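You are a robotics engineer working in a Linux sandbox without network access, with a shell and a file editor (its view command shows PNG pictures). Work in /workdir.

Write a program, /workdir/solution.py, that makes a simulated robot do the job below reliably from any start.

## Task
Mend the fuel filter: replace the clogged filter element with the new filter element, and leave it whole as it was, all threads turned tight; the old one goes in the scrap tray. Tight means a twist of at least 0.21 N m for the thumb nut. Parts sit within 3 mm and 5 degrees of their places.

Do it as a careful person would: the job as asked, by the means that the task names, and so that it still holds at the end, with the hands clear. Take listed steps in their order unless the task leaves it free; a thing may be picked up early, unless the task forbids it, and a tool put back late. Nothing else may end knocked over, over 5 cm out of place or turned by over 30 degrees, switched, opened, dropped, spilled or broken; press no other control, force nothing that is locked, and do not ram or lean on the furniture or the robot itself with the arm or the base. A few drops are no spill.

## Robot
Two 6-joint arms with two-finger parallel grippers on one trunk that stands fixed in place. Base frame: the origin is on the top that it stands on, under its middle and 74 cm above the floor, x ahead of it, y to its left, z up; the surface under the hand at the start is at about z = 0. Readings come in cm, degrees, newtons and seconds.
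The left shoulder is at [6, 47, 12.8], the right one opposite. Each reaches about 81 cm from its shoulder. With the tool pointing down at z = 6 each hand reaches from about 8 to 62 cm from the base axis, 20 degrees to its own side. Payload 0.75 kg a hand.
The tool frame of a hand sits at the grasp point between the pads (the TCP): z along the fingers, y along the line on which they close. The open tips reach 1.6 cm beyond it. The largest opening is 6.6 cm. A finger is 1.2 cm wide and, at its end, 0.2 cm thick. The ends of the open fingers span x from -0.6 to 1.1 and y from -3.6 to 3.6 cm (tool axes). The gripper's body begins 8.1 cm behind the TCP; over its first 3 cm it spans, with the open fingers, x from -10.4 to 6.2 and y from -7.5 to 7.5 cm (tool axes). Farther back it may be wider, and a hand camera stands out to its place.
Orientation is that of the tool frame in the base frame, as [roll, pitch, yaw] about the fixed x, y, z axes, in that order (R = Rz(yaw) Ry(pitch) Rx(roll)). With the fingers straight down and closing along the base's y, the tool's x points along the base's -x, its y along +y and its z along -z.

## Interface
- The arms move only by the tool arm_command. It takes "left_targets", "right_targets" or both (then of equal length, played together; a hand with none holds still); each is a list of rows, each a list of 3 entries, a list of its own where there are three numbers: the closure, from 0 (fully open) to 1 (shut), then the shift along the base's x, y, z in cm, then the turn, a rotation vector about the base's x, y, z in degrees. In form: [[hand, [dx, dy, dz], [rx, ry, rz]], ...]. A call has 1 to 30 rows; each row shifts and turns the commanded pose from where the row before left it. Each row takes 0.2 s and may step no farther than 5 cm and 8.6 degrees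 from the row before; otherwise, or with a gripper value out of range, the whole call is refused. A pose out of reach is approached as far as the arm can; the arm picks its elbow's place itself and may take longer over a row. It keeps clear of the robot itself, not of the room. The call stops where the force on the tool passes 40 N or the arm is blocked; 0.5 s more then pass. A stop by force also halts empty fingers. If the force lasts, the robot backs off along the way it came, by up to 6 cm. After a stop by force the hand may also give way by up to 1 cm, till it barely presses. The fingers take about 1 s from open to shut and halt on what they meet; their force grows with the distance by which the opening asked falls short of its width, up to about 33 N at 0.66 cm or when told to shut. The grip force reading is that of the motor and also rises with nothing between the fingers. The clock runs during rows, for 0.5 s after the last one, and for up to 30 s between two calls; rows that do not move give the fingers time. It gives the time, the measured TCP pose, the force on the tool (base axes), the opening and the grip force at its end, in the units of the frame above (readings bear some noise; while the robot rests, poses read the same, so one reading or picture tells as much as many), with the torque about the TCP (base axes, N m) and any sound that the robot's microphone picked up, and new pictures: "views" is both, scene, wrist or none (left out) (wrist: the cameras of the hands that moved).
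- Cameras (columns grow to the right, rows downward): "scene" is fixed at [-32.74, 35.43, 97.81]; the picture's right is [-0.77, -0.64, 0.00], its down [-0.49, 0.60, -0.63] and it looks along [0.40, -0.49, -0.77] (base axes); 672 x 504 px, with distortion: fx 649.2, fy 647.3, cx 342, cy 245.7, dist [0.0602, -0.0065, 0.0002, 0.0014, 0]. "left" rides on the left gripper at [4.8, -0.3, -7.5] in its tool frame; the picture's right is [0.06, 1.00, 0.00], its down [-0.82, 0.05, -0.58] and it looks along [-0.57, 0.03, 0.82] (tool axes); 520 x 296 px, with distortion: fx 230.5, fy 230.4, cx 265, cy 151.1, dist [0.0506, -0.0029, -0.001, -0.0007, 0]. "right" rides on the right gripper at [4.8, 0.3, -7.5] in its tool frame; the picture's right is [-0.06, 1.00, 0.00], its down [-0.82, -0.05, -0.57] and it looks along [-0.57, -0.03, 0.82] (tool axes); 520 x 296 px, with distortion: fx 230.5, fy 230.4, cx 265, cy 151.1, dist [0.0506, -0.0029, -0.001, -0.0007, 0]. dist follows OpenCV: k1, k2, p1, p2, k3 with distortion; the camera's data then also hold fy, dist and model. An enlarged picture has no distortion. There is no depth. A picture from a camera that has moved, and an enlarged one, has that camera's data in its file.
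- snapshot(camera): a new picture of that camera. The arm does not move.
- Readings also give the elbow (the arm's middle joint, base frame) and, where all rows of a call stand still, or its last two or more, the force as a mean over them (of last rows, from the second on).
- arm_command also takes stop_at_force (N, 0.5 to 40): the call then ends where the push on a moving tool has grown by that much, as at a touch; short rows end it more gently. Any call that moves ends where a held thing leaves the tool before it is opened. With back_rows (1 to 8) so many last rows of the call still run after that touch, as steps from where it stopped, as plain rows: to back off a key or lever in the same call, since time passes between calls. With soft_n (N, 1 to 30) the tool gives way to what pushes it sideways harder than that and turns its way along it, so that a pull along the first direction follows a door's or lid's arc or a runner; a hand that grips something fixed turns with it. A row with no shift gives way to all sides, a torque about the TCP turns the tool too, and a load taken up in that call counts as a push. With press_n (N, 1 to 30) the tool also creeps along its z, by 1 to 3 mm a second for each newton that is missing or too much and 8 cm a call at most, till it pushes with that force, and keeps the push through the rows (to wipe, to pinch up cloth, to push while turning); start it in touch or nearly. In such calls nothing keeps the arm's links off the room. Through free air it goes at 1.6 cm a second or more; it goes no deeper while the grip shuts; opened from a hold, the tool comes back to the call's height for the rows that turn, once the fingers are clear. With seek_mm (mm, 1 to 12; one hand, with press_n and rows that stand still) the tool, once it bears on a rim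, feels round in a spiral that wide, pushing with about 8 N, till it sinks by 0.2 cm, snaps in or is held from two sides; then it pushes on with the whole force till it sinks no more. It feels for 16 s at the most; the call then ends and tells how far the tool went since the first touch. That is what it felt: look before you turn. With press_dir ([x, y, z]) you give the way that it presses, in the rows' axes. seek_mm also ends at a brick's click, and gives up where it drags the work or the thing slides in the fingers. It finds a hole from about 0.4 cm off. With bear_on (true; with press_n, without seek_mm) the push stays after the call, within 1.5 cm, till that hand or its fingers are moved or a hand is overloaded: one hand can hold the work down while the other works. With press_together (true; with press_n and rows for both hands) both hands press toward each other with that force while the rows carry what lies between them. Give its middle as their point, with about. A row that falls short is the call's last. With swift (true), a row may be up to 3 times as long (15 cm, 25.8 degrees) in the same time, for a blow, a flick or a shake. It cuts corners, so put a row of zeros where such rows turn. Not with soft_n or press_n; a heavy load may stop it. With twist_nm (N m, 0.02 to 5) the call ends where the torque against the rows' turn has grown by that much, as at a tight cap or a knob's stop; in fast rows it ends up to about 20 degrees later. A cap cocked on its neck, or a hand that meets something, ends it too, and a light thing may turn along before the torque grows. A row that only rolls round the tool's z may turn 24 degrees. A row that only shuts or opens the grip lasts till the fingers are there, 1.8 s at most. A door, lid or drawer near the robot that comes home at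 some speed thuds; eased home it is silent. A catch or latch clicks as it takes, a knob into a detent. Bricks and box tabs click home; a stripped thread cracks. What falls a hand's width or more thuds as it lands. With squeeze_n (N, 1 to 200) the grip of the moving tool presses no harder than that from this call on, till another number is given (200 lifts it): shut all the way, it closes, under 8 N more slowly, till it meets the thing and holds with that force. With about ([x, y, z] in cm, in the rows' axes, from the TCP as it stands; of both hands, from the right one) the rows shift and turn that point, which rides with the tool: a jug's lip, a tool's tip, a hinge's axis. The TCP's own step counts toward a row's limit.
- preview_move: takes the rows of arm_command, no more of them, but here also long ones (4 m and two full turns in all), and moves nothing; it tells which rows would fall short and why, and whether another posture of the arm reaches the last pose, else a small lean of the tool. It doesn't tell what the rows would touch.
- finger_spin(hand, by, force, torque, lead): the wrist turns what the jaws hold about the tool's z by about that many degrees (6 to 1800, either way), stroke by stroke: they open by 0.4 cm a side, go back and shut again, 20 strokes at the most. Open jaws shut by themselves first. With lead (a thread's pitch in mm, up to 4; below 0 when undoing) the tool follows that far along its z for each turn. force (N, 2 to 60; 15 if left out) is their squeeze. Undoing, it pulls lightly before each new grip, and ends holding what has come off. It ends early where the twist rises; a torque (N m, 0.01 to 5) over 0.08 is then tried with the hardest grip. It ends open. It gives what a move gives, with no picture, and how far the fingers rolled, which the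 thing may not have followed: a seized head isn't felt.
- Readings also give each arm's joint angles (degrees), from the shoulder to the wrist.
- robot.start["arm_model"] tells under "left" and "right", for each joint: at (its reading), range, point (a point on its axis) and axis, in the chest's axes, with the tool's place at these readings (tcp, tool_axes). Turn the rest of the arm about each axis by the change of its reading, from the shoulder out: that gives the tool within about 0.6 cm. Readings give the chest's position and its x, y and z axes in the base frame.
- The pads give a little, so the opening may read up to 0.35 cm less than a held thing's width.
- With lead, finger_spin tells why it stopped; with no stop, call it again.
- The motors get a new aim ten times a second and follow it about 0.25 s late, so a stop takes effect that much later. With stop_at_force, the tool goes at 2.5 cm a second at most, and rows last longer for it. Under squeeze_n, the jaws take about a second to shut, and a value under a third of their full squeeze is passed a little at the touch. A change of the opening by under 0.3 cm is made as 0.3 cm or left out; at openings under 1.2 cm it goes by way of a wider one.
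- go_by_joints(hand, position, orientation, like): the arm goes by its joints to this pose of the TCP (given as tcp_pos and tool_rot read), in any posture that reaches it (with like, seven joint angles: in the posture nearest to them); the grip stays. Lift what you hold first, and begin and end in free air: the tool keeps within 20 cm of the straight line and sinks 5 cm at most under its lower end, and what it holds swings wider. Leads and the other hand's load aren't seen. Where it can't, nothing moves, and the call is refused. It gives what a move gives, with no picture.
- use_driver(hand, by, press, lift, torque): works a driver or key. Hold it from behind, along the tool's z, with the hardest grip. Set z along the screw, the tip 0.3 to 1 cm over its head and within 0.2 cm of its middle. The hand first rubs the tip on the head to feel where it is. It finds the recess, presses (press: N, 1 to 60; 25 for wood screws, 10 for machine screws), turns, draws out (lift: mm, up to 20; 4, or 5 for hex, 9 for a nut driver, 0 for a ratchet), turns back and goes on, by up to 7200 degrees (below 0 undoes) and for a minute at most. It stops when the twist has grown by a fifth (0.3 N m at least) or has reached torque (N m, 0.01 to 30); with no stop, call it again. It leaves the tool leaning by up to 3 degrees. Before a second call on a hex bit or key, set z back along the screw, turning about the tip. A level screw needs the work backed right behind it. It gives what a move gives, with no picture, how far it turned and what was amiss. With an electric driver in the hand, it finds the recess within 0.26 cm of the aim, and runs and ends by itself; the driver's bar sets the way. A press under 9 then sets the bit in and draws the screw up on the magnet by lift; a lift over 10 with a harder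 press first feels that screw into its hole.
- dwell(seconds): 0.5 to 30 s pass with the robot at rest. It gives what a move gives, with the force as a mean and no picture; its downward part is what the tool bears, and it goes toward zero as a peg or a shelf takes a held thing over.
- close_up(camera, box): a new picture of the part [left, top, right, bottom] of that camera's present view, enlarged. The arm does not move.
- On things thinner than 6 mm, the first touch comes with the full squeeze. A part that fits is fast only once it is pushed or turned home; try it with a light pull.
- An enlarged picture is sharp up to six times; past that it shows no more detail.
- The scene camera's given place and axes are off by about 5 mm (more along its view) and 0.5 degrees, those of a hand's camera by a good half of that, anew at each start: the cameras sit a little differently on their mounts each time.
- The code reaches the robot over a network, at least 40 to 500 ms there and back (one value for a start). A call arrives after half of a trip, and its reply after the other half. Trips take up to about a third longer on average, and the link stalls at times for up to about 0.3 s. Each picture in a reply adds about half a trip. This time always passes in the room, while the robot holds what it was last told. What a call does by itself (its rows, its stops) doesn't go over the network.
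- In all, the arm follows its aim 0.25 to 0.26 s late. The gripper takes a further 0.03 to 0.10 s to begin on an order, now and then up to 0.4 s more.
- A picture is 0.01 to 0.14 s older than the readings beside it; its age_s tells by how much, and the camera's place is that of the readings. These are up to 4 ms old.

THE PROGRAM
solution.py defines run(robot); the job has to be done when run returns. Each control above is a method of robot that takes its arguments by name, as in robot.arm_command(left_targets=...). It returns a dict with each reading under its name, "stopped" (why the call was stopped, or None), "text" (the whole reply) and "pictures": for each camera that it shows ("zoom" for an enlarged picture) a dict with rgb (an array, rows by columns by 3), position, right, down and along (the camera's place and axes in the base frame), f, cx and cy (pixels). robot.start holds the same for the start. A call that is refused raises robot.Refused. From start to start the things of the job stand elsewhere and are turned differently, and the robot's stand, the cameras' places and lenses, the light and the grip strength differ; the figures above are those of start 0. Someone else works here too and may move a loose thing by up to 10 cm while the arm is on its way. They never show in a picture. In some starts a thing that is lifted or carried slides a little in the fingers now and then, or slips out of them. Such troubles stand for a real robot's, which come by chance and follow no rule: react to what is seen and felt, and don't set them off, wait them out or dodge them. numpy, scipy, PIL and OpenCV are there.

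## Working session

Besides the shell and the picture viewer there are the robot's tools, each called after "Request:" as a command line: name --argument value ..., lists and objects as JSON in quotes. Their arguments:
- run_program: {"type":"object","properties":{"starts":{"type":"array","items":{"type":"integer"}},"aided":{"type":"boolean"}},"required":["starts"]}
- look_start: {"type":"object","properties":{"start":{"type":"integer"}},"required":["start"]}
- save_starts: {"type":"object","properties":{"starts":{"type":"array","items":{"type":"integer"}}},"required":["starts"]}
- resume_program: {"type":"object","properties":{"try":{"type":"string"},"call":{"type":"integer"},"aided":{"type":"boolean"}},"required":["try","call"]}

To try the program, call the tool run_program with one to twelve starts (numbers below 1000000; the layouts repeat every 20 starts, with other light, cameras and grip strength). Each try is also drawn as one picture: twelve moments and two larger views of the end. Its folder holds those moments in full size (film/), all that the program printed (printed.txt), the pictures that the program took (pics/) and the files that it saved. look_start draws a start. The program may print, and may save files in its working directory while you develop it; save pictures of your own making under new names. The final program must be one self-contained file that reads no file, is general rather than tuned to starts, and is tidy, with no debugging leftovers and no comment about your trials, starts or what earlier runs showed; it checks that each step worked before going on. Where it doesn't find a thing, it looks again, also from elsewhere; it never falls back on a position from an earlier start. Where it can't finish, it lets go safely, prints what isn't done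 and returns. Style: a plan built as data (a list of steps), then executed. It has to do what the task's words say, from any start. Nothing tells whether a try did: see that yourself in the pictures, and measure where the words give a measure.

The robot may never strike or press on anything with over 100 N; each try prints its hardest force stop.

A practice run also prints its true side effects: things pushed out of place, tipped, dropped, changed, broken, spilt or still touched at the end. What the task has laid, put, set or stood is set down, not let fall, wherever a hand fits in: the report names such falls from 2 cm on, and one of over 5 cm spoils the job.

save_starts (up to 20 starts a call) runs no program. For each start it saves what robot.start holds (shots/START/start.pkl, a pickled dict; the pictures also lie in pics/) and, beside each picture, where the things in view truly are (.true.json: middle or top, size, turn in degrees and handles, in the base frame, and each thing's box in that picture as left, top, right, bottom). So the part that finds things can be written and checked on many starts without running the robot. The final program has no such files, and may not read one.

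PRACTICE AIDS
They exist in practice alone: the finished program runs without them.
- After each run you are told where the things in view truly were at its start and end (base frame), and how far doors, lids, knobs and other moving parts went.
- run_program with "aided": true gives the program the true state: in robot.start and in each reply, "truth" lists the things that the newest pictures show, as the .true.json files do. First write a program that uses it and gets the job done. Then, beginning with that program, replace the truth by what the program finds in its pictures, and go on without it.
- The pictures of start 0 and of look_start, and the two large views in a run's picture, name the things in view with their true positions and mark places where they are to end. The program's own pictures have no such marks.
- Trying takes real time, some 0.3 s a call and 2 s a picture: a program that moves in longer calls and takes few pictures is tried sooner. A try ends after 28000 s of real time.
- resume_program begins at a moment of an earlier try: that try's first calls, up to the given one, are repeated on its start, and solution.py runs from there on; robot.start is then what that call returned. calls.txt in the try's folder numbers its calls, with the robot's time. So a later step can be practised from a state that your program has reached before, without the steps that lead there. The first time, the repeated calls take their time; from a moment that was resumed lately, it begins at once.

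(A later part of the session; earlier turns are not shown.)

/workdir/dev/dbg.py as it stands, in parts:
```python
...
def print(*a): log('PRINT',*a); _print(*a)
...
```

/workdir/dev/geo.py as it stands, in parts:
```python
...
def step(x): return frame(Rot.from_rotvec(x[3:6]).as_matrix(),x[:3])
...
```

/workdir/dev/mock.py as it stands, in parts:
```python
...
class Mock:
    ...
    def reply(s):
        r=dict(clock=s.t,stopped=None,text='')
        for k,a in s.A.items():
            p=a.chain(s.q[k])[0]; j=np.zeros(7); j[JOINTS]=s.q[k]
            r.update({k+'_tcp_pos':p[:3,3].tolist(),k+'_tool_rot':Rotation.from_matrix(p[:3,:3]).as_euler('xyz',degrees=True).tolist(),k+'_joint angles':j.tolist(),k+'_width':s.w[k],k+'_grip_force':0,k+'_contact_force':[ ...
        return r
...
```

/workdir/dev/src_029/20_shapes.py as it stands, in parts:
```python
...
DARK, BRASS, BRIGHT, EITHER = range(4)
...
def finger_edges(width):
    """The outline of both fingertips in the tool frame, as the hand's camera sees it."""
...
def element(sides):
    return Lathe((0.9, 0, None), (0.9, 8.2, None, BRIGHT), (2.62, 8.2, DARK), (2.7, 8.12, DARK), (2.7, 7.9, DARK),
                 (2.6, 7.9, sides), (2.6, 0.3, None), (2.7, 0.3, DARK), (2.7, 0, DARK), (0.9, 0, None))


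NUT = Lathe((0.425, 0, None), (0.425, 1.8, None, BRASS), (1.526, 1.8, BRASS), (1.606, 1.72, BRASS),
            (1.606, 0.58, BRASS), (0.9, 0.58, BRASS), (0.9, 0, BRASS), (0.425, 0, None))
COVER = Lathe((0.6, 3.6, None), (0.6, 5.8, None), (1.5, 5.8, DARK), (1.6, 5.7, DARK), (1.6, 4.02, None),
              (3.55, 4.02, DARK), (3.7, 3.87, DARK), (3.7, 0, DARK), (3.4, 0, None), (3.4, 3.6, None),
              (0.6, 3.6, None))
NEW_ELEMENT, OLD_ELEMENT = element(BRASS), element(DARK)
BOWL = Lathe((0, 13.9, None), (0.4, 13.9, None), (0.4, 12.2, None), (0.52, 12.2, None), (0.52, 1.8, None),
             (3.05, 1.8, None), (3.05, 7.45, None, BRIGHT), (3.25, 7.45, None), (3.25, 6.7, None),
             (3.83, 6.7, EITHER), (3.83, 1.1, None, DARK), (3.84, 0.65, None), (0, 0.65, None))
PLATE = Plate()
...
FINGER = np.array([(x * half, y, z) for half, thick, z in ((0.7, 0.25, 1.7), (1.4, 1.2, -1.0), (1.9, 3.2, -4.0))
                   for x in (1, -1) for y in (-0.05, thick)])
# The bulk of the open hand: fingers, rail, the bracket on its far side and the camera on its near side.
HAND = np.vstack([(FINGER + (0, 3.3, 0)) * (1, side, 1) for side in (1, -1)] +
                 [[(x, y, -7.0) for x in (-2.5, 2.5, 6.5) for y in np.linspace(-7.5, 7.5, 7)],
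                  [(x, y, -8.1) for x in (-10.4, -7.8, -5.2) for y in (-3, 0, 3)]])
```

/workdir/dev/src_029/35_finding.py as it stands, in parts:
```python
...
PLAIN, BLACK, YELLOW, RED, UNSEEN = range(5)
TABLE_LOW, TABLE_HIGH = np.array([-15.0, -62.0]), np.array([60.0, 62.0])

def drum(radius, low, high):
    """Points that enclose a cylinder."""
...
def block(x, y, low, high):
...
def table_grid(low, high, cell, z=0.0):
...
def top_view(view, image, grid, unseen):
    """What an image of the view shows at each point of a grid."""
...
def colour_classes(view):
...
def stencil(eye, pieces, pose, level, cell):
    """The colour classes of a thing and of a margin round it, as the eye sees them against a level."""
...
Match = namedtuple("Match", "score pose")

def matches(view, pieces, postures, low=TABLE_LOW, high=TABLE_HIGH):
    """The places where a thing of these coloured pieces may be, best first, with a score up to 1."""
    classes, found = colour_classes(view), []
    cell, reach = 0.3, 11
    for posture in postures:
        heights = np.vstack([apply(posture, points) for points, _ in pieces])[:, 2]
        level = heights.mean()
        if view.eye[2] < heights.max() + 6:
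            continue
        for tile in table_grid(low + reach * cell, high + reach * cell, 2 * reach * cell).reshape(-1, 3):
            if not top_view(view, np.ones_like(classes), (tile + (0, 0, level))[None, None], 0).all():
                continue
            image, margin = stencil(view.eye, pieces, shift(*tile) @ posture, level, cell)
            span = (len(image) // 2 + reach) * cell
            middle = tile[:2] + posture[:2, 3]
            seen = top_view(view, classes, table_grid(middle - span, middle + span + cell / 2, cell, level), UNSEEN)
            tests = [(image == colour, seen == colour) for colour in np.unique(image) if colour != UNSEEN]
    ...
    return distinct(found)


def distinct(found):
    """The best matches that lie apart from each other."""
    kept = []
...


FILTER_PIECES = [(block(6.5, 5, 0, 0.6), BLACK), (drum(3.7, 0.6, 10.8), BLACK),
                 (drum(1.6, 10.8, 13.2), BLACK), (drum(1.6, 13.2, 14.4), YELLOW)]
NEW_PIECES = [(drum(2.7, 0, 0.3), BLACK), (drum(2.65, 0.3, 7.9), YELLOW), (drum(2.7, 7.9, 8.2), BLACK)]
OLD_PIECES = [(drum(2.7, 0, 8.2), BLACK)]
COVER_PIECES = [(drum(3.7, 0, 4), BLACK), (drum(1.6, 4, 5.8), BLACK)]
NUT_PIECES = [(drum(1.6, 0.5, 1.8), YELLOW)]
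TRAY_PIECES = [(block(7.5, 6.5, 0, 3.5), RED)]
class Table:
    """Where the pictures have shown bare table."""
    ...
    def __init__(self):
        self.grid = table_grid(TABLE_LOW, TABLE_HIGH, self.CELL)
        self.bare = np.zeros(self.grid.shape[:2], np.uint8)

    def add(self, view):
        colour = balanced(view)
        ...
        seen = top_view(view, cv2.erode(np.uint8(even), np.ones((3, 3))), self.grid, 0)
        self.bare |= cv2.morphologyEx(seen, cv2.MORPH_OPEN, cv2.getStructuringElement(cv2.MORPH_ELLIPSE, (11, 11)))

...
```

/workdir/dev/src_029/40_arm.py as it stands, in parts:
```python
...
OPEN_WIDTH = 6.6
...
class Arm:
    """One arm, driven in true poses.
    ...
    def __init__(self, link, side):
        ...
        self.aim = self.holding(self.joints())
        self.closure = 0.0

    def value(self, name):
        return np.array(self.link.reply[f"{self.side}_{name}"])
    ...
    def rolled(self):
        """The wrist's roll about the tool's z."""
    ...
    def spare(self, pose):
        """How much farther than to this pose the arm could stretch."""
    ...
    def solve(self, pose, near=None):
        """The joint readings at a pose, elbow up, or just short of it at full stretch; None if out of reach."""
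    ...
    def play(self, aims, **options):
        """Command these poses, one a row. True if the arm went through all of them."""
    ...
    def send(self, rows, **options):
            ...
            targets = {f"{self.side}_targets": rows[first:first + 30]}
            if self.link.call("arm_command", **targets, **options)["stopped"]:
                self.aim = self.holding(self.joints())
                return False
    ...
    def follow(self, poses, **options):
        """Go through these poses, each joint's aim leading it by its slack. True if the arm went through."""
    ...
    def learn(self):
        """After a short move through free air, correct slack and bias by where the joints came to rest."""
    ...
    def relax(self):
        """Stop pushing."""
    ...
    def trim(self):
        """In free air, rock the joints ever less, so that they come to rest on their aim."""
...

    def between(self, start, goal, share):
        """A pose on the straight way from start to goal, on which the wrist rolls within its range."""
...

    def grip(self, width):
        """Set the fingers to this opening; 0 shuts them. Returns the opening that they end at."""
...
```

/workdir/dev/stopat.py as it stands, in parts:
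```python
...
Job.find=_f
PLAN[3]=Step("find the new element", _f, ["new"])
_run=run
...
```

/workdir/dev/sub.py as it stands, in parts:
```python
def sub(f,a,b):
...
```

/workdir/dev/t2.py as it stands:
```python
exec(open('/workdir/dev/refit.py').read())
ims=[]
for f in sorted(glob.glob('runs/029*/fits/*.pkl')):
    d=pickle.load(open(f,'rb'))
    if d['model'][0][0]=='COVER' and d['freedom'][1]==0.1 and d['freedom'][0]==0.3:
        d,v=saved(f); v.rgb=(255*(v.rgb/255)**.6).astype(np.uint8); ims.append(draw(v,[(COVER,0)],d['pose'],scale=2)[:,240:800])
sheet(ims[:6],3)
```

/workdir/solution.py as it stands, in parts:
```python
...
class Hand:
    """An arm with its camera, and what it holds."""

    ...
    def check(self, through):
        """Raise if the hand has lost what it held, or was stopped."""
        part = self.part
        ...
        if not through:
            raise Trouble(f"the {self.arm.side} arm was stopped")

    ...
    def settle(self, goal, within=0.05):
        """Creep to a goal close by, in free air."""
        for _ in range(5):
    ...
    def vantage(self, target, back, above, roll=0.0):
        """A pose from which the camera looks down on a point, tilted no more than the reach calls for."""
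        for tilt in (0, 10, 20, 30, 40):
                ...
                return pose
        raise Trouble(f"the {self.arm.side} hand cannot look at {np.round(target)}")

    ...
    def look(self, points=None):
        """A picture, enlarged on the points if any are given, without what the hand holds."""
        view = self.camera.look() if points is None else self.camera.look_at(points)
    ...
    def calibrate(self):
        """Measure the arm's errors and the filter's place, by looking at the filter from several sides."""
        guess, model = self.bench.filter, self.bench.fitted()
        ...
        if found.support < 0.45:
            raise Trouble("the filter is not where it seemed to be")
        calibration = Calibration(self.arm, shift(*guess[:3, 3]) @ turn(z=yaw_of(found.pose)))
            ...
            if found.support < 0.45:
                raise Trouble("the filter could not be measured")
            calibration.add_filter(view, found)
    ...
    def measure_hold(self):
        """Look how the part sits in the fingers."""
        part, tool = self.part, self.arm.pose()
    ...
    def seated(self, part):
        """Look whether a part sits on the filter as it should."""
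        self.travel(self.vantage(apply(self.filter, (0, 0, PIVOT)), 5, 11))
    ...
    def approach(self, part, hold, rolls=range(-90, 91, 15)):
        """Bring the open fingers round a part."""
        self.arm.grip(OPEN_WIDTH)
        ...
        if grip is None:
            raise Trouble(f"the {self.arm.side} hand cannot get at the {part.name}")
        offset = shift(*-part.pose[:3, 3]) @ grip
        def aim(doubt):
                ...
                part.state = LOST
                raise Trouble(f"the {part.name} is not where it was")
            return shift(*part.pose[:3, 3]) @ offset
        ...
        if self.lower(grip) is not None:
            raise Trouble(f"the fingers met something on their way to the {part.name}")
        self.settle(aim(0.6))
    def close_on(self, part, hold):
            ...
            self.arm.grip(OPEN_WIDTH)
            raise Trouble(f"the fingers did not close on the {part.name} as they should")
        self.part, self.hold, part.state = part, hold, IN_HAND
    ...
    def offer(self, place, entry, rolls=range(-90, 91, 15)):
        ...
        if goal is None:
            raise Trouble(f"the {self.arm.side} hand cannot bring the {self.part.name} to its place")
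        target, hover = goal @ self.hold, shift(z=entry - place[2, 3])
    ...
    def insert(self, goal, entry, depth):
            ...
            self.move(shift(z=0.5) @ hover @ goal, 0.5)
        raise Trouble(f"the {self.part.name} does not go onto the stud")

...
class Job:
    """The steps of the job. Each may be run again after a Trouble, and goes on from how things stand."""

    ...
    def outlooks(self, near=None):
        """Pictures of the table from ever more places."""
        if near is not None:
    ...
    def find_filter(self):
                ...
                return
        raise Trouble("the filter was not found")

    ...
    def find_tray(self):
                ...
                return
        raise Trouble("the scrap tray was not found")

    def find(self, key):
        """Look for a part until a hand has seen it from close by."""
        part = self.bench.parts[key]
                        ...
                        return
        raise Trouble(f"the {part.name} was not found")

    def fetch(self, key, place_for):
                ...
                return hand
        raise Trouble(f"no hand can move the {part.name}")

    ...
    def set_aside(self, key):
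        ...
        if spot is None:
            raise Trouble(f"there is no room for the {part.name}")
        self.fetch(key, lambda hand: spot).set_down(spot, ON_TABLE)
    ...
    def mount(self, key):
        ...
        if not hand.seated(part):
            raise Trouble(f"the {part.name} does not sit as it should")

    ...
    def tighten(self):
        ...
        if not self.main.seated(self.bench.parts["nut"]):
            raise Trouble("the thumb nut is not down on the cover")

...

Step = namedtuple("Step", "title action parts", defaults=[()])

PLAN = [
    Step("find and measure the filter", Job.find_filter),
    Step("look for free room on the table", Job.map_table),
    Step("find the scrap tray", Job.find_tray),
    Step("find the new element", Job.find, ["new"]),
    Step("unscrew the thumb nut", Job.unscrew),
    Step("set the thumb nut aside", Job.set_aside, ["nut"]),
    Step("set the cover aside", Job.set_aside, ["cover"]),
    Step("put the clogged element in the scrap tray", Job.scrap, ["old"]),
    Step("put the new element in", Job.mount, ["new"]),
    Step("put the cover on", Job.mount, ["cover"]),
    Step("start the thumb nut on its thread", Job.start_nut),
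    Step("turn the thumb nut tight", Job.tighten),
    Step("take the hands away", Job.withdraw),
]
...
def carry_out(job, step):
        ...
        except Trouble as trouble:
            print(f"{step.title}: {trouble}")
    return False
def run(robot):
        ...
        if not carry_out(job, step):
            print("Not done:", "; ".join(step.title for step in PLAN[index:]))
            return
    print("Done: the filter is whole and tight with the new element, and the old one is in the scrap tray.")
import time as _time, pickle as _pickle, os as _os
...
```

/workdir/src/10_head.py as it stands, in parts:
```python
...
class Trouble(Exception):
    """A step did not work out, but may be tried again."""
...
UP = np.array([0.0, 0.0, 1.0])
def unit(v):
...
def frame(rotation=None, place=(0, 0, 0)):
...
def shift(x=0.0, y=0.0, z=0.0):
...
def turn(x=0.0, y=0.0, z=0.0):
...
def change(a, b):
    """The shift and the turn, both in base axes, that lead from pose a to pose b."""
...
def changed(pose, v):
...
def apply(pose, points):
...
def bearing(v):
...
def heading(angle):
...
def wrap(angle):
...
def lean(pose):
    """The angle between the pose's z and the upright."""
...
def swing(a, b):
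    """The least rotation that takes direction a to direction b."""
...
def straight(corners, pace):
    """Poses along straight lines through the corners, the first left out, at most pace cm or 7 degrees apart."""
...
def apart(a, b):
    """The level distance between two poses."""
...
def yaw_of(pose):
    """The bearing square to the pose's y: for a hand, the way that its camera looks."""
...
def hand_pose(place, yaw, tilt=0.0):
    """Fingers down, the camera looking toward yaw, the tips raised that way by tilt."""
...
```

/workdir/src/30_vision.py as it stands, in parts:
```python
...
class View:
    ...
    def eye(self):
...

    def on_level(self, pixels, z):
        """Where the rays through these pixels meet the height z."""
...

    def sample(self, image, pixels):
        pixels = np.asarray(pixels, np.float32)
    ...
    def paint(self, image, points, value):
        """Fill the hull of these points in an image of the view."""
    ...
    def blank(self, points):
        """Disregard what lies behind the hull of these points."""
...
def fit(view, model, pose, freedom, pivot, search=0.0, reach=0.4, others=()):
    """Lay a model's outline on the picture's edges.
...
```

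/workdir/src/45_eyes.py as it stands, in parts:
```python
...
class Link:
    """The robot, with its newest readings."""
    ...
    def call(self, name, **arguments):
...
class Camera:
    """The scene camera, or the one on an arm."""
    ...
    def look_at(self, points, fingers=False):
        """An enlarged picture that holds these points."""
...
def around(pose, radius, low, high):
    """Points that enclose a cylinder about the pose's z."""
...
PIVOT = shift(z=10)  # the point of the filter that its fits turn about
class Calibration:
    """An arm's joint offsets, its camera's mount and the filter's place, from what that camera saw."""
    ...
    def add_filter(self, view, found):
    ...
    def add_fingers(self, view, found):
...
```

View /workdir/pics/m.png

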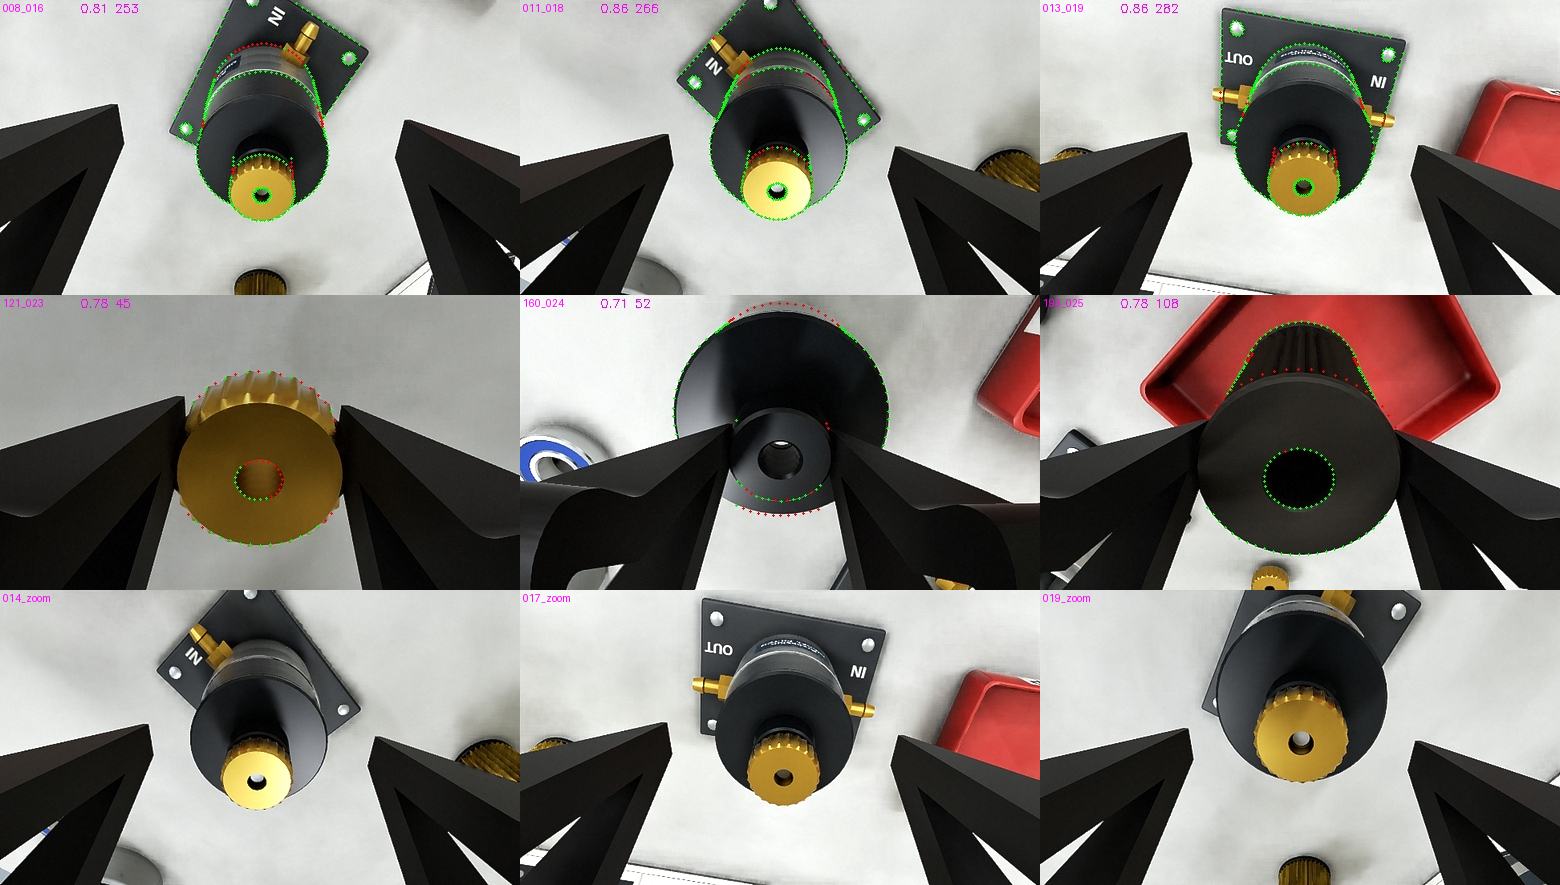

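```bash
cd /workdir && python3 - <<'E'
exec(open('/workdir/dev/sub.py').read())
f='src/30_vision.py'; s=open(f).read(); a=s.index('    def on_level'); b=s.index('    def sample'); open(f,'w').write(s[:a]+s[b:])
f='src/35_finding.py'
sub(f,'np.array([-15.0, -62.0]), np.array([60.0, 62.0])','np.array([-18.0, -72.0]), np.array([66.0, 72.0])')
s=open(f).read(); a=s.index('def matches('); b=s.index('def distinct')
s=s[:a]+'''def matches(view, pieces, postures, known=(), low=TABLE_LOW, high=TABLE_HIGH):
    """The places where a thing of these coloured pieces may be, best first, with a score up to 1.

    known are the pieces, in the base frame, of other things that must not be taken for it.
    """
    classes, colours, found = colour_classes(view), [colour for _, colour in pieces], []
    for points, colour in known:
        if colour in colours:
            view.paint(classes, points, UNSEEN)
    cell, reach = 0.3, 11
    for posture in postures:
        heights = np.vstack([apply(posture, points) for points, _ in pieces])[:, 2]
        if view.eye[2] < heights.max() + 6:
            continue
        level = heights.mean()
        tiles = table_grid(low + reach * cell, high + reach * cell, 2 * reach * cell)
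        ground = top_view(view, classes, table_grid(low, high + 2 * reach * cell, cell, level), UNSEEN)
        coloured = cv2.dilate(np.uint8(np.isin(ground, colours)), np.ones((2 * reach + 1,) * 2))
        for index in np.argwhere(coloured[reach::2 * reach, reach::2 * reach][:len(tiles), :len(tiles[0])]):
            tile = shift(*tiles[tuple(index)]) @ posture
            image, margin = stencil(view.eye, pieces, tile, level, cell)
            span = (len(image) // 2 + reach) * cell
            grid = table_grid(tile[:2, 3] - span, tile[:2, 3] + span + cell / 2, cell, level)
            seen = top_view(view, classes, grid, UNSEEN)
            tests = [(image == colour, seen == colour) for colour in np.unique(image) if colour != UNSEEN]
            tests.append((margin, ~np.isin(seen, colours)))
            shares = [cv2.matchTemplate(np.float32(np.where(seen == UNSEEN, 0.4, right)),
                                        np.float32(where / where.sum()), cv2.TM_CCORR) for where, right in tests]
            scores = np.prod(np.maximum(shares, 0), axis=0) ** (2 / len(shares))
            best = np.unravel_index(scores.argmax(), scores.shape)
            found.append(Match(scores[best], shift(*(np.array(best) - reach) * cell) @ tile))
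    return distinct(found)


'''+s[b:]
open(f,'w').write(s)
sub(f,'''        self.bare = np.zeros(self.grid.shape[:2], np.uint8)
''','''        self.bare = np.zeros(self.grid.shape[:2], np.uint8)
        self.rooms = np.zeros(self.bare.shape)
''')
s=open(f).read(); a=s.index('        self.bare |= cv2'); 
s=s[:a]+'''        disc = cv2.getStructuringElement(cv2.MORPH_ELLIPSE, (11, 11))
        self.note(self.bare | cv2.morphologyEx(seen, cv2.MORPH_OPEN, disc))

    def strike_out(self, place):
        self.note(self.bare & (norm(self.grid[..., :2] - place[:2, 3], axis=2) > 4))

    def note(self, bare):
        inside, outside = (cv2.distanceTransform(cells, cv2.DIST_L2, 5) for cells in (bare, 1 - bare))
        self.bare, self.rooms = bare, (inside - outside) * self.CELL

    def room(self, points):
        """How far each point is from the bare table's border; below 0 outside it."""
        index = ((np.asarray(points)[..., :2] - TABLE_LOW) / self.CELL).round().astype(int)
        index = np.clip(index, 0, np.array(self.bare.shape) - 1)
        return self.rooms[index[..., 0], index[..., 1]]


'''
open(f,'w').write(s)
f='src/20_shapes.py'
sub(f,'''# The bulk of the open hand: fingers, rail, the bracket on its far side and the camera on its near side.
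HAND = np.vstack([(FINGER + (0, 3.3, 0)) * (1, side, 1) for side in (1, -1)] +
                 [[(x, y, -7.0) for x in (-2.5, 2.5, 6.5) for y in np.linspace(-7.5, 7.5, 7)],
                  [(x, y, -8.1) for x in (-10.4, -7.8, -5.2) for y in (-3, 0, 3)]])
''','''# The bulk behind the fingers: the rail with the camera on its near side, the bracket on its far side, the wrist.
PALM = np.array([(x, y, -7.0) for x in (-2.5, 0, 2.5, 6.5) for y in np.linspace(-7.5, 7.5, 7)] +
                [(x, y, z) for x in (-10.4, -7.8, -5.2) for y in (-3, 0, 3) for z in (-8.1, -11)] +
                [(x, y, z) for x in (-4, 4) for y in (-4, 0, 4) for z in (-11, -15, -19, -23)])
HAND = np.vstack([PALM] + [(FINGER + (0, 3.3, 0)) * (1, side, 1) for side in (1, -1)])
''')
sub(f,"(2.7, 0, DARK), (0.9, 0, None))","(2.7, 0, DARK),\n                 (0.9, 0, None, BRIGHT), (0.9, 0.1, None))")
f='src/40_arm.py'
sub(f,'''        self.closure = 0.0

''','''        self.closure, self.emptied = 0.0, False

''')
sub(f,'''            if self.link.call("arm_command", **targets, **options)["stopped"]:
''','''            stopped = self.link.call("arm_command", **targets, **options)["stopped"]
            self.emptied = "left the tool" in str(stopped)
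            if stopped:
''')
s=open(f).read(); a=s.index('    def between'); b=s.index('    def grip')
s=s[:a]+'''    def between(self, start, goal):
        """Poses along the straight way from start to goal, on which the wrist rolls within its range."""
        roll, last_roll = (wrap(self.facing(pose[:3, 3]) - yaw_of(pose)) for pose in (start, goal))
        first, last = (turn(z=-yaw_of(pose)) @ pose for pose in (start, goal))
        tipping, poses = change(first, last), []
        count = int(max(apart(start, goal) / 2.2, abs(last_roll - roll) / 7, norm(tipping[3:]) / 7)) + 1
        for share in np.linspace(0, 1, count + 1):
            place = start[:3, 3] + share * (goal[:3, 3] - start[:3, 3])
            yaw = self.facing(place) - roll - share * (last_roll - roll)
            poses.append(frame((turn(z=yaw) @ changed(first, share * tipping))[:3, :3], place))
        return poses

'''+s[b:]
open(f,'w').write(s)
E
cat > src/50_bench.py <<'E'
# ---------------------------------------------------------------- the things of the job

ON_FILTER, LOOSE, IN_HAND, LOST = range(4)
STUD_TOP, PLATE_TOP, TRAY_FLOOR = 13.9, 0.62, 0.4
TRAY_HALF = np.array([7.3, 6.3])
CRUISE = 10.0  # nothing passes over the table lower than this
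PINCH = 1.2  # where the pads bear, along the tool's z

# hold is the part's pose in the tool frame, and tilt the angle between the hand and the part's axis.
Grip = namedtuple("Grip", "hold width tilt")


def grips(height, width, tilts, aside=0.0):
    """The ways to pinch a part at a height. A slanting fingertip is drawn back, so that it reaches no deeper."""
    return [Grip(inv(hand_pose((0, aside, height + 0.38 * np.sin(np.radians(2 * abs(tilt)))), 0, tilt) @
                     shift(z=-PINCH)), width, tilt) for tilt in tilts]


class Part:
    """A loose part. Its pose is that of its foot, which rests at the height seat when on the filter.

    leans are the angles at which it can rest on the table, and perches the heights at which the filter can catch it.
    """

    def __init__(self, name, shape, pieces, seat, leans, perches, grips):
        self.name, self.shape, self.pieces, self.seat = name, shape, pieces, seat
        self.leans, self.perches, self.grips = leans, perches, grips
        self.state, self.pose = ON_FILTER, None
        self.centre = shift(z=shape.height / 2)
        self.upright = next(grip for grip in grips if grip.tilt == 0)

    def bulk(self, margin=0.0):
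        radius, height = self.shape.radius + margin, self.shape.height + margin
        return np.vstack([drum(radius, -margin, height), drum(radius / 2, -margin, height)])

    def middle(self, pose):
        return (pose @ self.centre)[:3, 3]

    def pivot(self, pose):
        """The base's axes at the part's middle, in the part's frame."""
        return inv(pose) @ shift(*self.middle(pose))

    def postures(self, lean, step):
        """The part at rest at this lean, its middle over the origin, turned round in steps."""
        pose = turn(y=lean) @ inv(self.centre)
        radii, heights = self.shape.corners.T
        pose = shift(z=-apply(pose, np.c_[radii, 0 * radii, heights])[:, 2].min()) @ pose
        return [turn(z=yaw) @ pose for yaw in range(0, 360, step if lean % 180 else 360)]


def make_parts():
    slants = range(-70, 71, 10)
    by_wall = [grip for side in (1, -1) for grip in grips(1.2, 0.4, (-160, -150, -140, 140, 150, 160, 180), 3.5 * side)]
    parts = {"nut": Part("thumb nut", NUT, NUT_PIECES, 12.6, (0, 90, 180), (13.2, 10.8),
                         grips(1.05, 3.1, range(-170, 181, 10))),
             "cover": Part("cover", COVER, COVER_PIECES, 6.8, (0, 90, 139.4, 180), (6.8, 10.3),
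                           grips(4.75, 3.1, slants) + by_wall),
             "old": Part("clogged element", OLD_ELEMENT, OLD_PIECES, 1.8, (0, 90), (1.8, 7.45),
                         grips(6.8, 5.3, range(-90, 91, 10))),
             "new": Part("new element", NEW_ELEMENT, NEW_PIECES, 1.8, (0, 90), (1.8, 7.45),
                         grips(6.8, 5.3, range(-90, 91, 10)))}
    parts["new"].state = LOST
    return parts


class Bench:
    """What is known of the table and of the things on it."""

    def __init__(self):
        self.table, self.parts = Table(), make_parts()
        self.filter, self.tray = None, None
        self.fixtures = [(0.0, 0.0, 4.5, 8.0)]

    def fitted(self, but=None):
        """The filter as it stands: its shapes, each at its height."""
        return [(PLATE, 0), (BOWL, 0)] + [(part.shape, part.seat) for part in self.parts.values()
                                          if part.state == ON_FILTER and part is not but]

    def pieces(self):
        """The coloured pieces of all that is known, a little enlarged."""
        pieces = [(drum(radius + 1, 0, height) + (x, y, 0), BLACK) for x, y, radius, height in self.fixtures]
        pieces += [(apply(self.filter, points), colour) for points, colour in
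                   ((block(6.8, 5.3, 0, 0.6), BLACK), (drum(4.1, 0, 7.5), BLACK), (block(7.2, 1.1, 2, 4.5), YELLOW))]
        for part in self.parts.values():
            if part.state in (ON_FILTER, LOOSE):
                pose = part.pose if part.state == LOOSE else self.filter @ shift(z=part.seat)
                pieces += [(apply(pose, part.bulk(0.5)), colour) for _, colour in part.pieces]
        return pieces

    def on_filter(self, place):
        return apart(place, self.filter) < 4.5 and place[2, 3] > 1.5

    def in_tray(self, point, margin=0.0):
        return self.tray is not None and (abs(apply(inv(self.tray), point)[:2]) < TRAY_HALF - margin).all()

    def floor(self, point):
        """The height of what lies under a point."""
        on_plate = (abs(apply(inv(self.filter), point)[:2]) < PLATE.HALF).all()
        return PLATE_TOP if on_plate else TRAY_FLOOR if self.in_tray(point) else 0.0

    def obstacles(self, but=None, with_filter=True):
        """Upright cylinders round all that is known: x, y, radius, height."""
        rows = list(self.fixtures)
        if self.filter is not None and with_filter:
            rows += [(*self.filter[:2, 3], *size) for size in ((3.9, 10.9), (1.7, 14.4))]
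            rows += [(*apply(self.filter, (x, 0, 0))[:2], 1.0, 4.5) for x in (-6, -4.5, 4.5, 6)]
        if self.tray is not None:
            wall = np.array([(a, b) for side in (1, -1) for along in np.linspace(-1, 1, 11)
                             for a, b in ((side, along), (along, side))]) * TRAY_HALF
            rows += [(*apply(self.tray, (x, y, 0))[:2], 0.5, 3.5) for x, y in wall]
        for part in self.parts.values():
            if part.state == LOOSE and part is not but:
                points = apply(part.pose, part.bulk())
                middle = points.mean(0)[:2]
                rows.append((*middle, norm(points[:, :2] - middle, axis=1).max(), points[:, 2].max()))
        return np.array(rows)

    def rise(self, points):
        """How far the points must rise to pass over everything, the board that leans behind the filter too."""
        rows, floors = self.obstacles(), np.full(len(points), CRUISE)
        if self.filter is not None:
            floors = np.clip(1.6 * (points[:, 0] - self.filter[0, 3] - 7), CRUISE, 28)
        near = norm(points[:, None, :2] - rows[:, :2], axis=2) < rows[:, 2] + 1.5
        return max(0.0, (np.maximum(np.where(near, rows[:, 3] + 1.5, 0).max(1), floors) - points[:, 2]).max())

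    def risk(self, points):
        """How deep the points may be in unknown things, taken to slope up from the bare table's border."""
        return max(0.0, (1.5 * (2 - self.table.room(points)) - points[:, 2]).max())

    def free_spots(self, count=40, spacing=3.0):
        """Places to set a part down at: on bare table and near the filter, the best first."""
        points, rows, spots = self.table.grid[::3, ::3].reshape(-1, 3), self.obstacles(), []
        room = np.minimum(self.table.room(points),
                          (norm(points[:, None, :2] - rows[:, :2], axis=2) - rows[:, 2] - 1).min(1))
        room = np.minimum(room, norm(points[:, :2] - (-6, 0), axis=1) - 11)
        cost = norm(points - self.filter[:3, 3], axis=1) - 4 * np.minimum(room, 7.5)
        for point in points[room > 4.5][np.argsort(cost[room > 4.5])]:
            if len(spots) < count and not self.in_tray(point) and all(norm(point - spot) > spacing for spot in spots):
                spots.append(point)
        return [shift(*spot) for spot in spots]


def clearance(points, cylinders):
    """The least distance of the points from upright cylinders; below 0 inside one."""
    beside = norm(points[:, None, :2] - cylinders[:, :2], axis=2) - cylinders[:, 2]
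    return np.maximum(beside, points[:, 2:] - cylinders[:, 3]).min()


def past_pole(points):
    """How far ahead the points must move to keep clear of the robot's pole, which leans back from the origin."""
    fronts = 2.7 - 0.37 * np.maximum(points[:, 2], 7) + np.sqrt(np.maximum(4.5 ** 2 - points[:, 1] ** 2, 0))
    return max(0.0, np.where(abs(points[:, 1]) < 4.5, fronts - points[:, 0], 0).max())


E
cat > src/60_hand.py <<'E'
# ---------------------------------------------------------------- hands

TOUCH = 5.0  # N
Stance = namedtuple("Stance", "effort pose")


def standoff(part, hold):
    """The step back along the tool's z that frees the open fingers from a part."""
    return shift(z=apply(hold, part.bulk())[:, 2].min() - 3.2)


class Hand:
    """An arm with its camera, and what it holds."""

    def __init__(self, link, side, bench):
        self.bench, self.arm = bench, Arm(link, side)
        self.camera = Camera(link, self.arm)
        self.filter = None  # the filter's pose as this hand has measured it
        self.part, self.grip, self.hold = None, None, None
        bench.fixtures.append((*self.arm.shoulder[:2], 8.0, 14.0))

    # ---- moving

    def check(self, through):
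        """Raise if the hand has lost what it held, or was stopped."""
        if self.part and (self.arm.emptied or self.arm.value("width") < self.grip.width - 1):
            raise Trouble(f"the {self.release(LOST).name} slipped out of the fingers")
        if not through:
            raise Trouble(f"the {self.arm.side} arm was stopped")

    def move(self, goal, pace=1.0):
        self.check(self.arm.follow(straight([self.arm.pose(), goal], pace)))

    def settle(self, goal, within=0.05):
        """Creep to a goal close by, in free air."""
        for _ in range(5):
            error = change(goal, self.arm.pose())
            if norm(error[:2]) < within and abs(error[2]) < 3 * within and norm(error[3:]) < 8 * within:
                return
            self.move(goal, 0.5)
            self.arm.learn()

    def bulk(self):
        return np.vstack([HAND, apply(self.hold, self.part.bulk()) if self.part else FINGER])

    def raised(self, pose):
        """The pose, lifted until the hand and its load pass over everything."""
        return shift(z=self.bench.rise(apply(pose, self.bulk()))) @ pose

    def travel(self, goal):
        """Go to a goal by way of a safe height, and round the pole."""
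        start = self.arm.pose()
        way = self.arm.between(start, goal)
        heights = maximum_filter1d([self.raised(pose)[2, 3] for pose in way], 3)
        way = [shift(z=height - pose[2, 3]) @ pose for height, pose in zip(heights, way)]
        bends = maximum_filter1d([past_pole(apply(pose, self.bulk())) for pose in way], 3)
        bent = [self.raised(shift(x=bend) @ pose) for bend, pose in zip(bends, way) ]
        self.check(self.arm.follow(straight([start, way[0]], 1.2) + straight([way[0], *bent[1:-1], way[-1]], 2.6) +
                                   straight([way[-1], goal], 1.2) + [goal]))
        for allowed in (1.2, 2.5):
            if norm(change(goal, self.arm.pose()) / (1, 1, 1, 2, 2, 2)) < allowed:
                return
            self.check(self.arm.trim())
            if apart(goal, self.arm.pose()) < 4:
                self.move(goal)
        raise Trouble(f"the {self.arm.side} arm did not get to {goal[:3, 3].round(1)}")

    def park(self):
        goal = hand_pose((*(self.arm.shoulder[:2] + (22, 0)), 32), 0)
        if apart(self.arm.pose(), goal) > 6 or self.arm.pose()[2, 3] < 28:
            self.travel(goal)

    def advance(self, goal, way=-UP, beyond=0.0):
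        """Go in small steps along way to goal and on by beyond, until the tool bears on something.

        Returns how far short of the goal it does, or None.
        """
        def short():
            return (goal - self.arm.pose())[:3, 3] @ way

        pushes, length = [], short() + beyond
        for left in np.linspace(length, 0, int(abs(length) / 0.4) + 2)[1:]:
            self.check(self.arm.follow([shift(*(beyond - left) * way) @ goal]))
            pushes.append(-self.arm.value("contact_force") @ way)
            if pushes[-1] - np.median(pushes[-6:-1] or pushes) > TOUCH:
                return short()
            self.arm.learn()
        return None

    # ---- choosing poses

    def reaches(self, pose):
        return self.arm.spare(pose) > 2.5 and not past_pole(apply(pose, HAND)) and self.arm.solve(pose) is not None

    def vantage(self, target, back, above, roll=0.0):
        """A pose from which the camera looks down on a point, tilted no more than the reach calls for."""
        for share in (1, 0.5, 0):
            for tilt in (0, 10, 20, 30, 40):
                pose = self.raised(shift(*target) @ turn(z=self.arm.facing(target)) @ turn(y=-tilt) @
                                   turn(z=-share * roll) @ hand_pose((-back, 0, above), 0))
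                if self.reaches(pose):
                    return pose
        raise Trouble(f"the {self.arm.side} hand cannot look at {np.round(target)}")

    def stance(self, part, place, hold, rolls=range(-135, 136, 15)):
        """The handiest tool pose that holds a part so at a place, turned about its axis as it suits; or None."""
        axis, facing, on_filter = place[:3, 2], self.arm.facing(place[:3, 3]), self.bench.on_filter(place)
        across = unit(np.cross(axis, [heading(facing - roll) for roll in rolls] if abs(axis[2]) > 0.85 else [UP, -UP]))
        obstacles, options = None, []
        for y in across:
            pose = frame(np.c_[np.cross(y, axis), y, axis], place[:3, 3]) @ inv(hold)
            tilt, roll, points = 180 - lean(pose), abs(wrap(facing - yaw_of(pose))), apply(pose, HAND)
            if tilt > 62 or roll > 150 or points[:len(PALM), 2].min() < 1.2 or self.arm.spare(pose) < 2.5:
                continue
            obstacles = self.bench.obstacles(part, not on_filter) if obstacles is None else obstacles
            gap = clearance(points, obstacles)
            if gap > 0:
                risk = 0 if on_filter else self.bench.risk(points)
                options.append(Stance(tilt / 10 + (tilt / 25) ** 2 + roll / 40 + 4 * max(0, 1.5 - gap) + risk, pose))
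        for option in sorted(options, key=lambda option: option.effort):
            lift = self.bench.rise(np.vstack([apply(option.pose, HAND), apply(place, part.bulk())]))
            if self.reaches(option.pose) and self.reaches(shift(z=lift) @ option.pose):
                return option
        return None

    # ---- looking

    def look(self, points=None):
        """A picture, enlarged on the points if any are given, without what the hand holds."""
        view = self.camera.look() if points is None else self.camera.look_at(points)
        if self.part:
            view.blank(apply(self.arm.pose() @ self.hold, self.part.bulk(0.3)))
        return view

    def calibrate(self):
        """Measure the arm's errors and the filter's place, by looking at the filter from several sides."""
        guess, model = self.bench.filter, self.bench.fitted()
        self.arm.grip(OPEN_WIDTH)
        self.travel(self.vantage((guess @ PIVOT)[:3, 3], 9, 17))
        view = self.look()
        tries = [fit(view, model, guess @ turn(z=yaw), (2, 2, 1, 5, 5, 8), PIVOT, search=5, reach=0.8)
                 for yaw in range(-90, 90, 12)]
        found = max(tries, key=lambda found: found.support * found.count)
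        if found.support < 0.45:
            raise Trouble("the filter is not where it seemed to be")
        calibration = Calibration(self.arm, shift(*guess[:3, 3]) @ turn(z=yaw_of(found.pose)))
        calibration.add_filter(view, found)
        for back, above, roll in ((7, 14, 0), (3, 10, 70), (3, 10, -70), (0, 8, 0)):
            self.travel(self.vantage((calibration.filter @ PIVOT)[:3, 3], back, above, roll))
            view = self.look(around(calibration.filter, 6.5, 0, 15))
            found = fit(view, model, calibration.filter, (0.8, 0.8, 0.8, 3, 3, 4), PIVOT, search=1.5, reach=0.5)
            if found.support < 0.45:
                raise Trouble("the filter could not be measured")
            calibration.add_filter(view, found)
            if not roll:
                view = self.camera.look_at(around(self.arm.pose(), 4.5, 0, 1.6), fingers=True)
                found = fit(view, [(finger_edges(self.arm.value("width")), 0)], self.arm.pose(),
                            (0.3, 0.3, 0.3, 0.4, 0.4, 0.4), shift(), search=0.5, reach=0.3)
                if found.support > 0.4:
                    calibration.add_fingers(view, found)
        self.filter = self.bench.filter = calibration.filter

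    def hiders(self, part):
        """The shapes that may hide some of a part, each with its pose."""
        return [(shape, self.filter @ shift(z=z)) for shape, z in self.bench.fitted(but=part)]

    def inspect(self, part, near):
        """Look from two sides for a part near a point, on the filter if the point is. True if it is there."""
        perched, views = self.bench.on_filter(shift(*near)), []
        for roll in (70, -70):
            self.travel(self.vantage(near, 9, 18, roll))
            views.append(self.look(apply(shift(*near) @ inv(part.centre), part.bulk(4.5 if perched else 3.5))))
        if perched:
            guesses = [self.filter @ shift(z=z) for z in part.perches]
        else:
            guesses = [match.pose for view in views for lean in part.leans for match in
                       matches(view, part.pieces, part.postures(lean, 15), self.bench.pieces(), near[:2] - 3.3,
                               near[:2] + 3.2)]
            guesses = [shift(z=self.bench.floor(part.middle(guess))) @ guess for guess in guesses]
        found = [judge(views, part, guess, perched, self.hiders(part)) for guess in guesses]
        best = max(found, key=lambda match: match.score, default=Match(0, None))
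        if best.score > 0.4:
            part.state, part.pose = LOOSE, best.pose
        return best.score > 0.4

    def measure(self, part, doubt):
        """Correct the pose of a part that rests within doubt cm of where it is thought to be. True if it does."""
        view = self.look(apply(part.pose, part.bulk(doubt + 0.7)))
        found = fit(view, [(part.shape, 0)], part.pose, (doubt, doubt, 0.2, 1.5, 1.5, 5), part.pivot(part.pose),
                    search=doubt, others=self.hiders(part))
        if found.support > 0.45:
            middle, moved = part.middle(part.pose), part.middle(found.pose) - part.middle(part.pose)
            swung = change(part.pose, found.pose)[5]
            part.pose = shift(*middle + moved * (1, 1, 0)) @ turn(z=swung) @ shift(*-middle) @ part.pose
        return found.support > 0.45

    def measure_hold(self):
        """Look how the part sits in the fingers."""
        part, tool = self.part, self.arm.pose()
        view = self.camera.look_at(apply(tool @ self.hold, part.bulk(0.8)))
        found = fit(view, [(part.shape, 0)], tool @ self.hold, (0.3, 0.1, 0.3, 1.0, 4, 1.0),
                    inv(self.hold) @ shift(z=PINCH), search=0.8)
        if found.support > 0.4:
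            self.hold = inv(tool) @ found.pose

    def seated(self, part):
        """Look whether a part sits on the filter as it should."""
        top = shift(z=part.shape.height)
        for roll in (0, 60):
            self.travel(self.vantage((self.filter @ PIVOT)[:3, 3], 5, 11, roll))
            view, rest = self.look(around(self.filter, 6, 0, 15)), self.bench.fitted(but=part)
            whole = fit(view, rest, self.filter, (0.3, 0.3, 0.2, 0.4, 0.4, 1), PIVOT, search=0.5,
                        others=[(part.shape, self.filter @ shift(z=part.seat))]).pose
            seat = whole @ shift(z=part.seat)
            found = fit(view, [(part.shape, 0)], seat, (0.1, 0.1, 0.6, 2, 2, 0.1), top,
                        others=[(shape, whole @ shift(z=z)) for shape, z in rest])
            error = inv(seat @ top) @ found.pose @ top
            if found.support > 0.35 and norm(error[:3, 3]) < 0.3 and lean(error) < 5:
                return True
        return False

    # ---- taking and putting

    def approach(self, part, grip, **choice):
        """Bring the open fingers round a part."""
        self.arm.grip(OPEN_WIDTH)
        if part.state == ON_FILTER:
            part.pose = self.filter @ shift(z=part.seat)
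        stance = self.stance(part, part.pose, grip.hold, **choice)
        if stance is None:
            raise Trouble(f"the {self.arm.side} hand cannot get at the {part.name}")
        part.pose, back = stance.pose @ grip.hold, standoff(part, grip.hold)

        def aim(doubt):
            if part.state == LOOSE and not self.measure(part, doubt):
                part.state = LOST
                raise Trouble(f"the {part.name} is not where it was")
            return part.pose @ inv(grip.hold)

        self.travel(stance.pose @ back @ shift(z=-2))
        self.check(self.arm.trim())
        goal = aim(2.5)
        self.move(goal @ back)
        self.settle(goal @ back, 0.1)
        goal = aim(0.8)
        short = self.advance(goal, goal[:3, 2])
        if short is None:
            self.settle(aim(0.6))
        elif short < 0.6:
            self.move(goal @ shift(z=-short - 0.2))
        else:
            self.move(goal @ back)
            part.state = LOST
            raise Trouble(f"the fingers met something on their way to the {part.name}")

    def shut_on(self, part, grip):
        if abs(self.arm.grip(0) - grip.width) > 0.45:
            self.arm.grip(OPEN_WIDTH)
            part.state = LOST
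            raise Trouble(f"the fingers did not close on the {part.name} as they should")

    def lift(self, part, grip):
        """Lift the part that the fingers are shut on."""
        self.part, self.grip, self.hold, part.state = part, grip, grip.hold, IN_HAND
        self.move(self.raised(self.arm.pose()), 0.5)

    def take(self, part, grip):
        self.approach(part, grip)
        self.shut_on(part, grip)
        self.lift(part, grip)

    def offer(self, place, entry, **choice):
        """Bring the held part to entry cm over a place. Returns the tool pose that puts it there."""
        stance = self.stance(self.part, place, self.grip.hold, **choice)
        if stance is None:
            raise Trouble(f"the {self.arm.side} hand cannot bring the {self.part.name} to its place")
        target = stance.pose @ self.grip.hold
        self.travel(shift(z=entry + 1.2) @ target @ inv(self.hold))
        self.check(self.arm.trim())
        self.measure_hold()
        self.settle(shift(z=entry) @ target @ inv(self.hold))
        return target

    def insert(self, target, entry, depth):
        """Lower the held part along the stud until it bears within depth of its target; try aside where it catches."""
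        for aside in [(0, 0)] + [size * heading(angle)[:2] for size in (0.17, 0.32) for angle in range(0, 360, 72)]:
            goal = shift(*aside) @ target @ inv(self.hold)
            self.settle(shift(z=entry) @ goal)
            height = self.advance(goal, beyond=1.5)
            if height is not None and height < depth:
                return
            self.move(shift(z=entry + 0.5) @ goal, 0.5)
            self.measure_hold()
        raise Trouble(f"the {self.part.name} does not go onto the stud")

    def set_down(self, place):
        """Set the held part down at a place."""
        part = self.part
        target = self.offer(place, 4.5 if self.bench.in_tray(place[:3, 3]) else 2.0)
        height = self.advance(target @ inv(self.hold), beyond=1.5)
        if height is not None and height > 0.9:
            self.bench.table.strike_out(place)
            raise Trouble(f"something is in the way where the {part.name} should go")
        self.let_go(LOST if height is None else LOOSE)
        part.pose = shift(*(part.middle(part.pose) - part.middle(target))[:2]) @ target

    def release(self, state):
        """Open the fingers. Returns the part that they held."""
        part, self.part = self.part, None
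        part.state, part.pose = state, self.arm.pose() @ self.hold
        self.arm.grip(OPEN_WIDTH)
        return part

    def let_go(self, state):
        """Stop pushing, open the fingers and draw them back from the part."""
        self.arm.relax()
        self.move(self.arm.pose() @ standoff(self.release(state), self.hold), 0.6)


def judge(views, part, guess, perched, hiders):
    """Fit a guess at a part's pose to two views. It scores by its edges, and by how well the views agree."""
    pose, rays, supports = guess, [], []
    for view in views:
        found = fit(view, [(part.shape, 0)], pose, (2, 2, 0.05) + ((8, 8, 1) if perched else (2, 2, 15)),
                    part.pivot(pose), search=3.5 if perched else 1.5, reach=0.5, others=hiders)
        pose = found.pose
        rays.append(unit(part.middle(pose) - view.eye))
        supports.append(found.support)
    across = [np.eye(3) - np.outer(ray, ray) for ray in rays]
    middle = np.linalg.solve(sum(across) + 1e-3 * np.eye(3),
                             sum(a @ view.eye for a, view in zip(across, views)) + 1e-3 * part.middle(pose))
    gap, rise = 2 * norm(across[0] @ (middle - views[0].eye)), middle[2] - part.middle(guess)[2]
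    score = np.mean(supports) / (1 + (gap / 1.2) ** 2 + (rise / (2.5 if perched else 1.0)) ** 2)
    return Match(score, shift(*middle - part.middle(pose) - (not perched) * rise * UP) @ pose)


E
cat > src/65_nut.py <<'E'
# ---------------------------------------------------------------- the thread

PITCH = 0.125
STROKE = 145.0  # the wrist rolls this far to either side
TIGHT = 0.33  # N m, with a margin over the 0.21 asked
MOST_STROKES = 16


class Thread:
    """The thumb nut on its stud, and the hand that turns it."""

    def __init__(self, hand, nut):
        self.hand, self.arm, self.nut = hand, hand.arm, nut
        self.turned = 0.0  # how many degrees the nut is off its seat
        self.length = None  # at how many degrees it came off
        self.free = []  # torque readings with the nut running free

    def twist(self):
        """The torque against turning home."""
        return self.arm.value("moment")[2]

    def regrip(self, roll):
        """Open, wind the wrist back to roll, centre the hand and shut."""
        self.arm.grip(self.nut.upright.width + 1.8)
        self.hand.check(self.arm.roll(roll - self.arm.rolled()))
        place = self.hand.filter[:3, 3] + (0, 0, self.nut.seat + PITCH * np.clip(self.turned, 0, 2400) / 360)
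        self.hand.settle(shift(*place) @ turn(z=yaw_of(self.arm.pose())) @ inv(self.nut.upright.hold), 0.1)
        self.hand.shut_on(self.nut, self.nut.upright)

    def comes_off(self):
        """Pull lightly at the nut. If the thread holds it, the hand goes back."""
        aim, height = self.arm.aim, self.arm.pose()[2, 3]
        self.hand.check(self.arm.play([shift(z=z) @ aim for z in (0.4, 0.8, 1.2, 1.3, 1.3)]))
        if self.arm.pose()[2, 3] - height > 0.55 and self.arm.value("width") > self.nut.upright.width - 0.35:
            return True
        self.hand.check(self.arm.play([aim] * 2))
        return False

    def undo(self):
        """Unscrew the nut and lift it off."""
        self.hand.approach(self.nut, self.nut.upright, rolls=[0])
        for _ in range(MOST_STROKES):
            self.regrip(STROKE)
            self.hand.check(self.arm.roll(-30, 5) and self.arm.roll(30 - 2 * STROKE))
            self.turned += 2 * STROKE
            if self.turned > 1200 and self.comes_off():
                self.turned = self.length = self.length or self.turned
                self.hand.lift(self.nut, self.nut.upright)
                return
        raise Trouble("the thumb nut does not come off")

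    def start(self):
        """Set the held nut on the stud and turn it until the thread has taken it."""
        hand, entry = self.hand, 1.0
        for _ in range(3):
            target = hand.offer(hand.filter @ shift(z=STUD_TOP - 0.5), entry, rolls=[-STROKE])
            skew = inv(hand.grip.hold) @ hand.hold
            if lean(skew) > 7 or norm(apply(skew, (0, 0, 1))[:2]) > 0.35:
                hand.grip = hand.grip._replace(tilt=None)
                raise Trouble("the thumb nut sits askew in the fingers")
            hand.insert(target, entry, 0.3)
            ran = self.arm.roll(2 * STROKE, 12, twist_nm=0.2)
            hand.check(True)
            self.free = [self.twist()]
            if not ran or not self.comes_off():
                self.nut.state, hand.part, self.turned = ON_FILTER, None, self.length - 2 * STROKE
                if not ran:
                    raise Trouble("the thumb nut binds on the thread")
                return
        raise Trouble("the thread does not take the thumb nut")

    def do_up(self):
        """Run the nut down, at first in whole strokes, then in short steps until it is tight."""
        while self.turned > 2 * STROKE + 450:
            self.regrip(-STROKE)
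            ran = self.arm.roll(2 * STROKE, twist_nm=0.15)
            self.turned = self.turned - 2 * STROKE if ran else 0.0
            self.free += [self.twist()] * ran
        for _ in range(MOST_STROKES):
            self.regrip(-STROKE)
            self.turned, twist = self.turned - 2 * STROKE, 0.0
            while self.arm.rolled() < STROKE or (twist > 0.1 and self.arm.rolled() < STROKE + 20):
                self.hand.check(self.arm.roll(2 if twist > 0.1 else 8, 4.1, rest=2))
                twist = self.twist() - np.median(self.free)
                if twist > TIGHT:
                    return
                if twist < 0.1:
                    self.free.append(self.twist())
        raise Trouble("the thumb nut does not get tight")


E
cat > src/70_job.py <<'E'
# ---------------------------------------------------------------- the job

TURNED = [turn(z=yaw) for yaw in range(0, 180, 15)]
MOST_MOVES = 6


class Job:
    """The steps of the job. Each may be run again after a Trouble, and goes on from how things stand."""

    def __init__(self, robot):
        link = Link(robot)
        self.bench, self.scene = Bench(), Camera(link)
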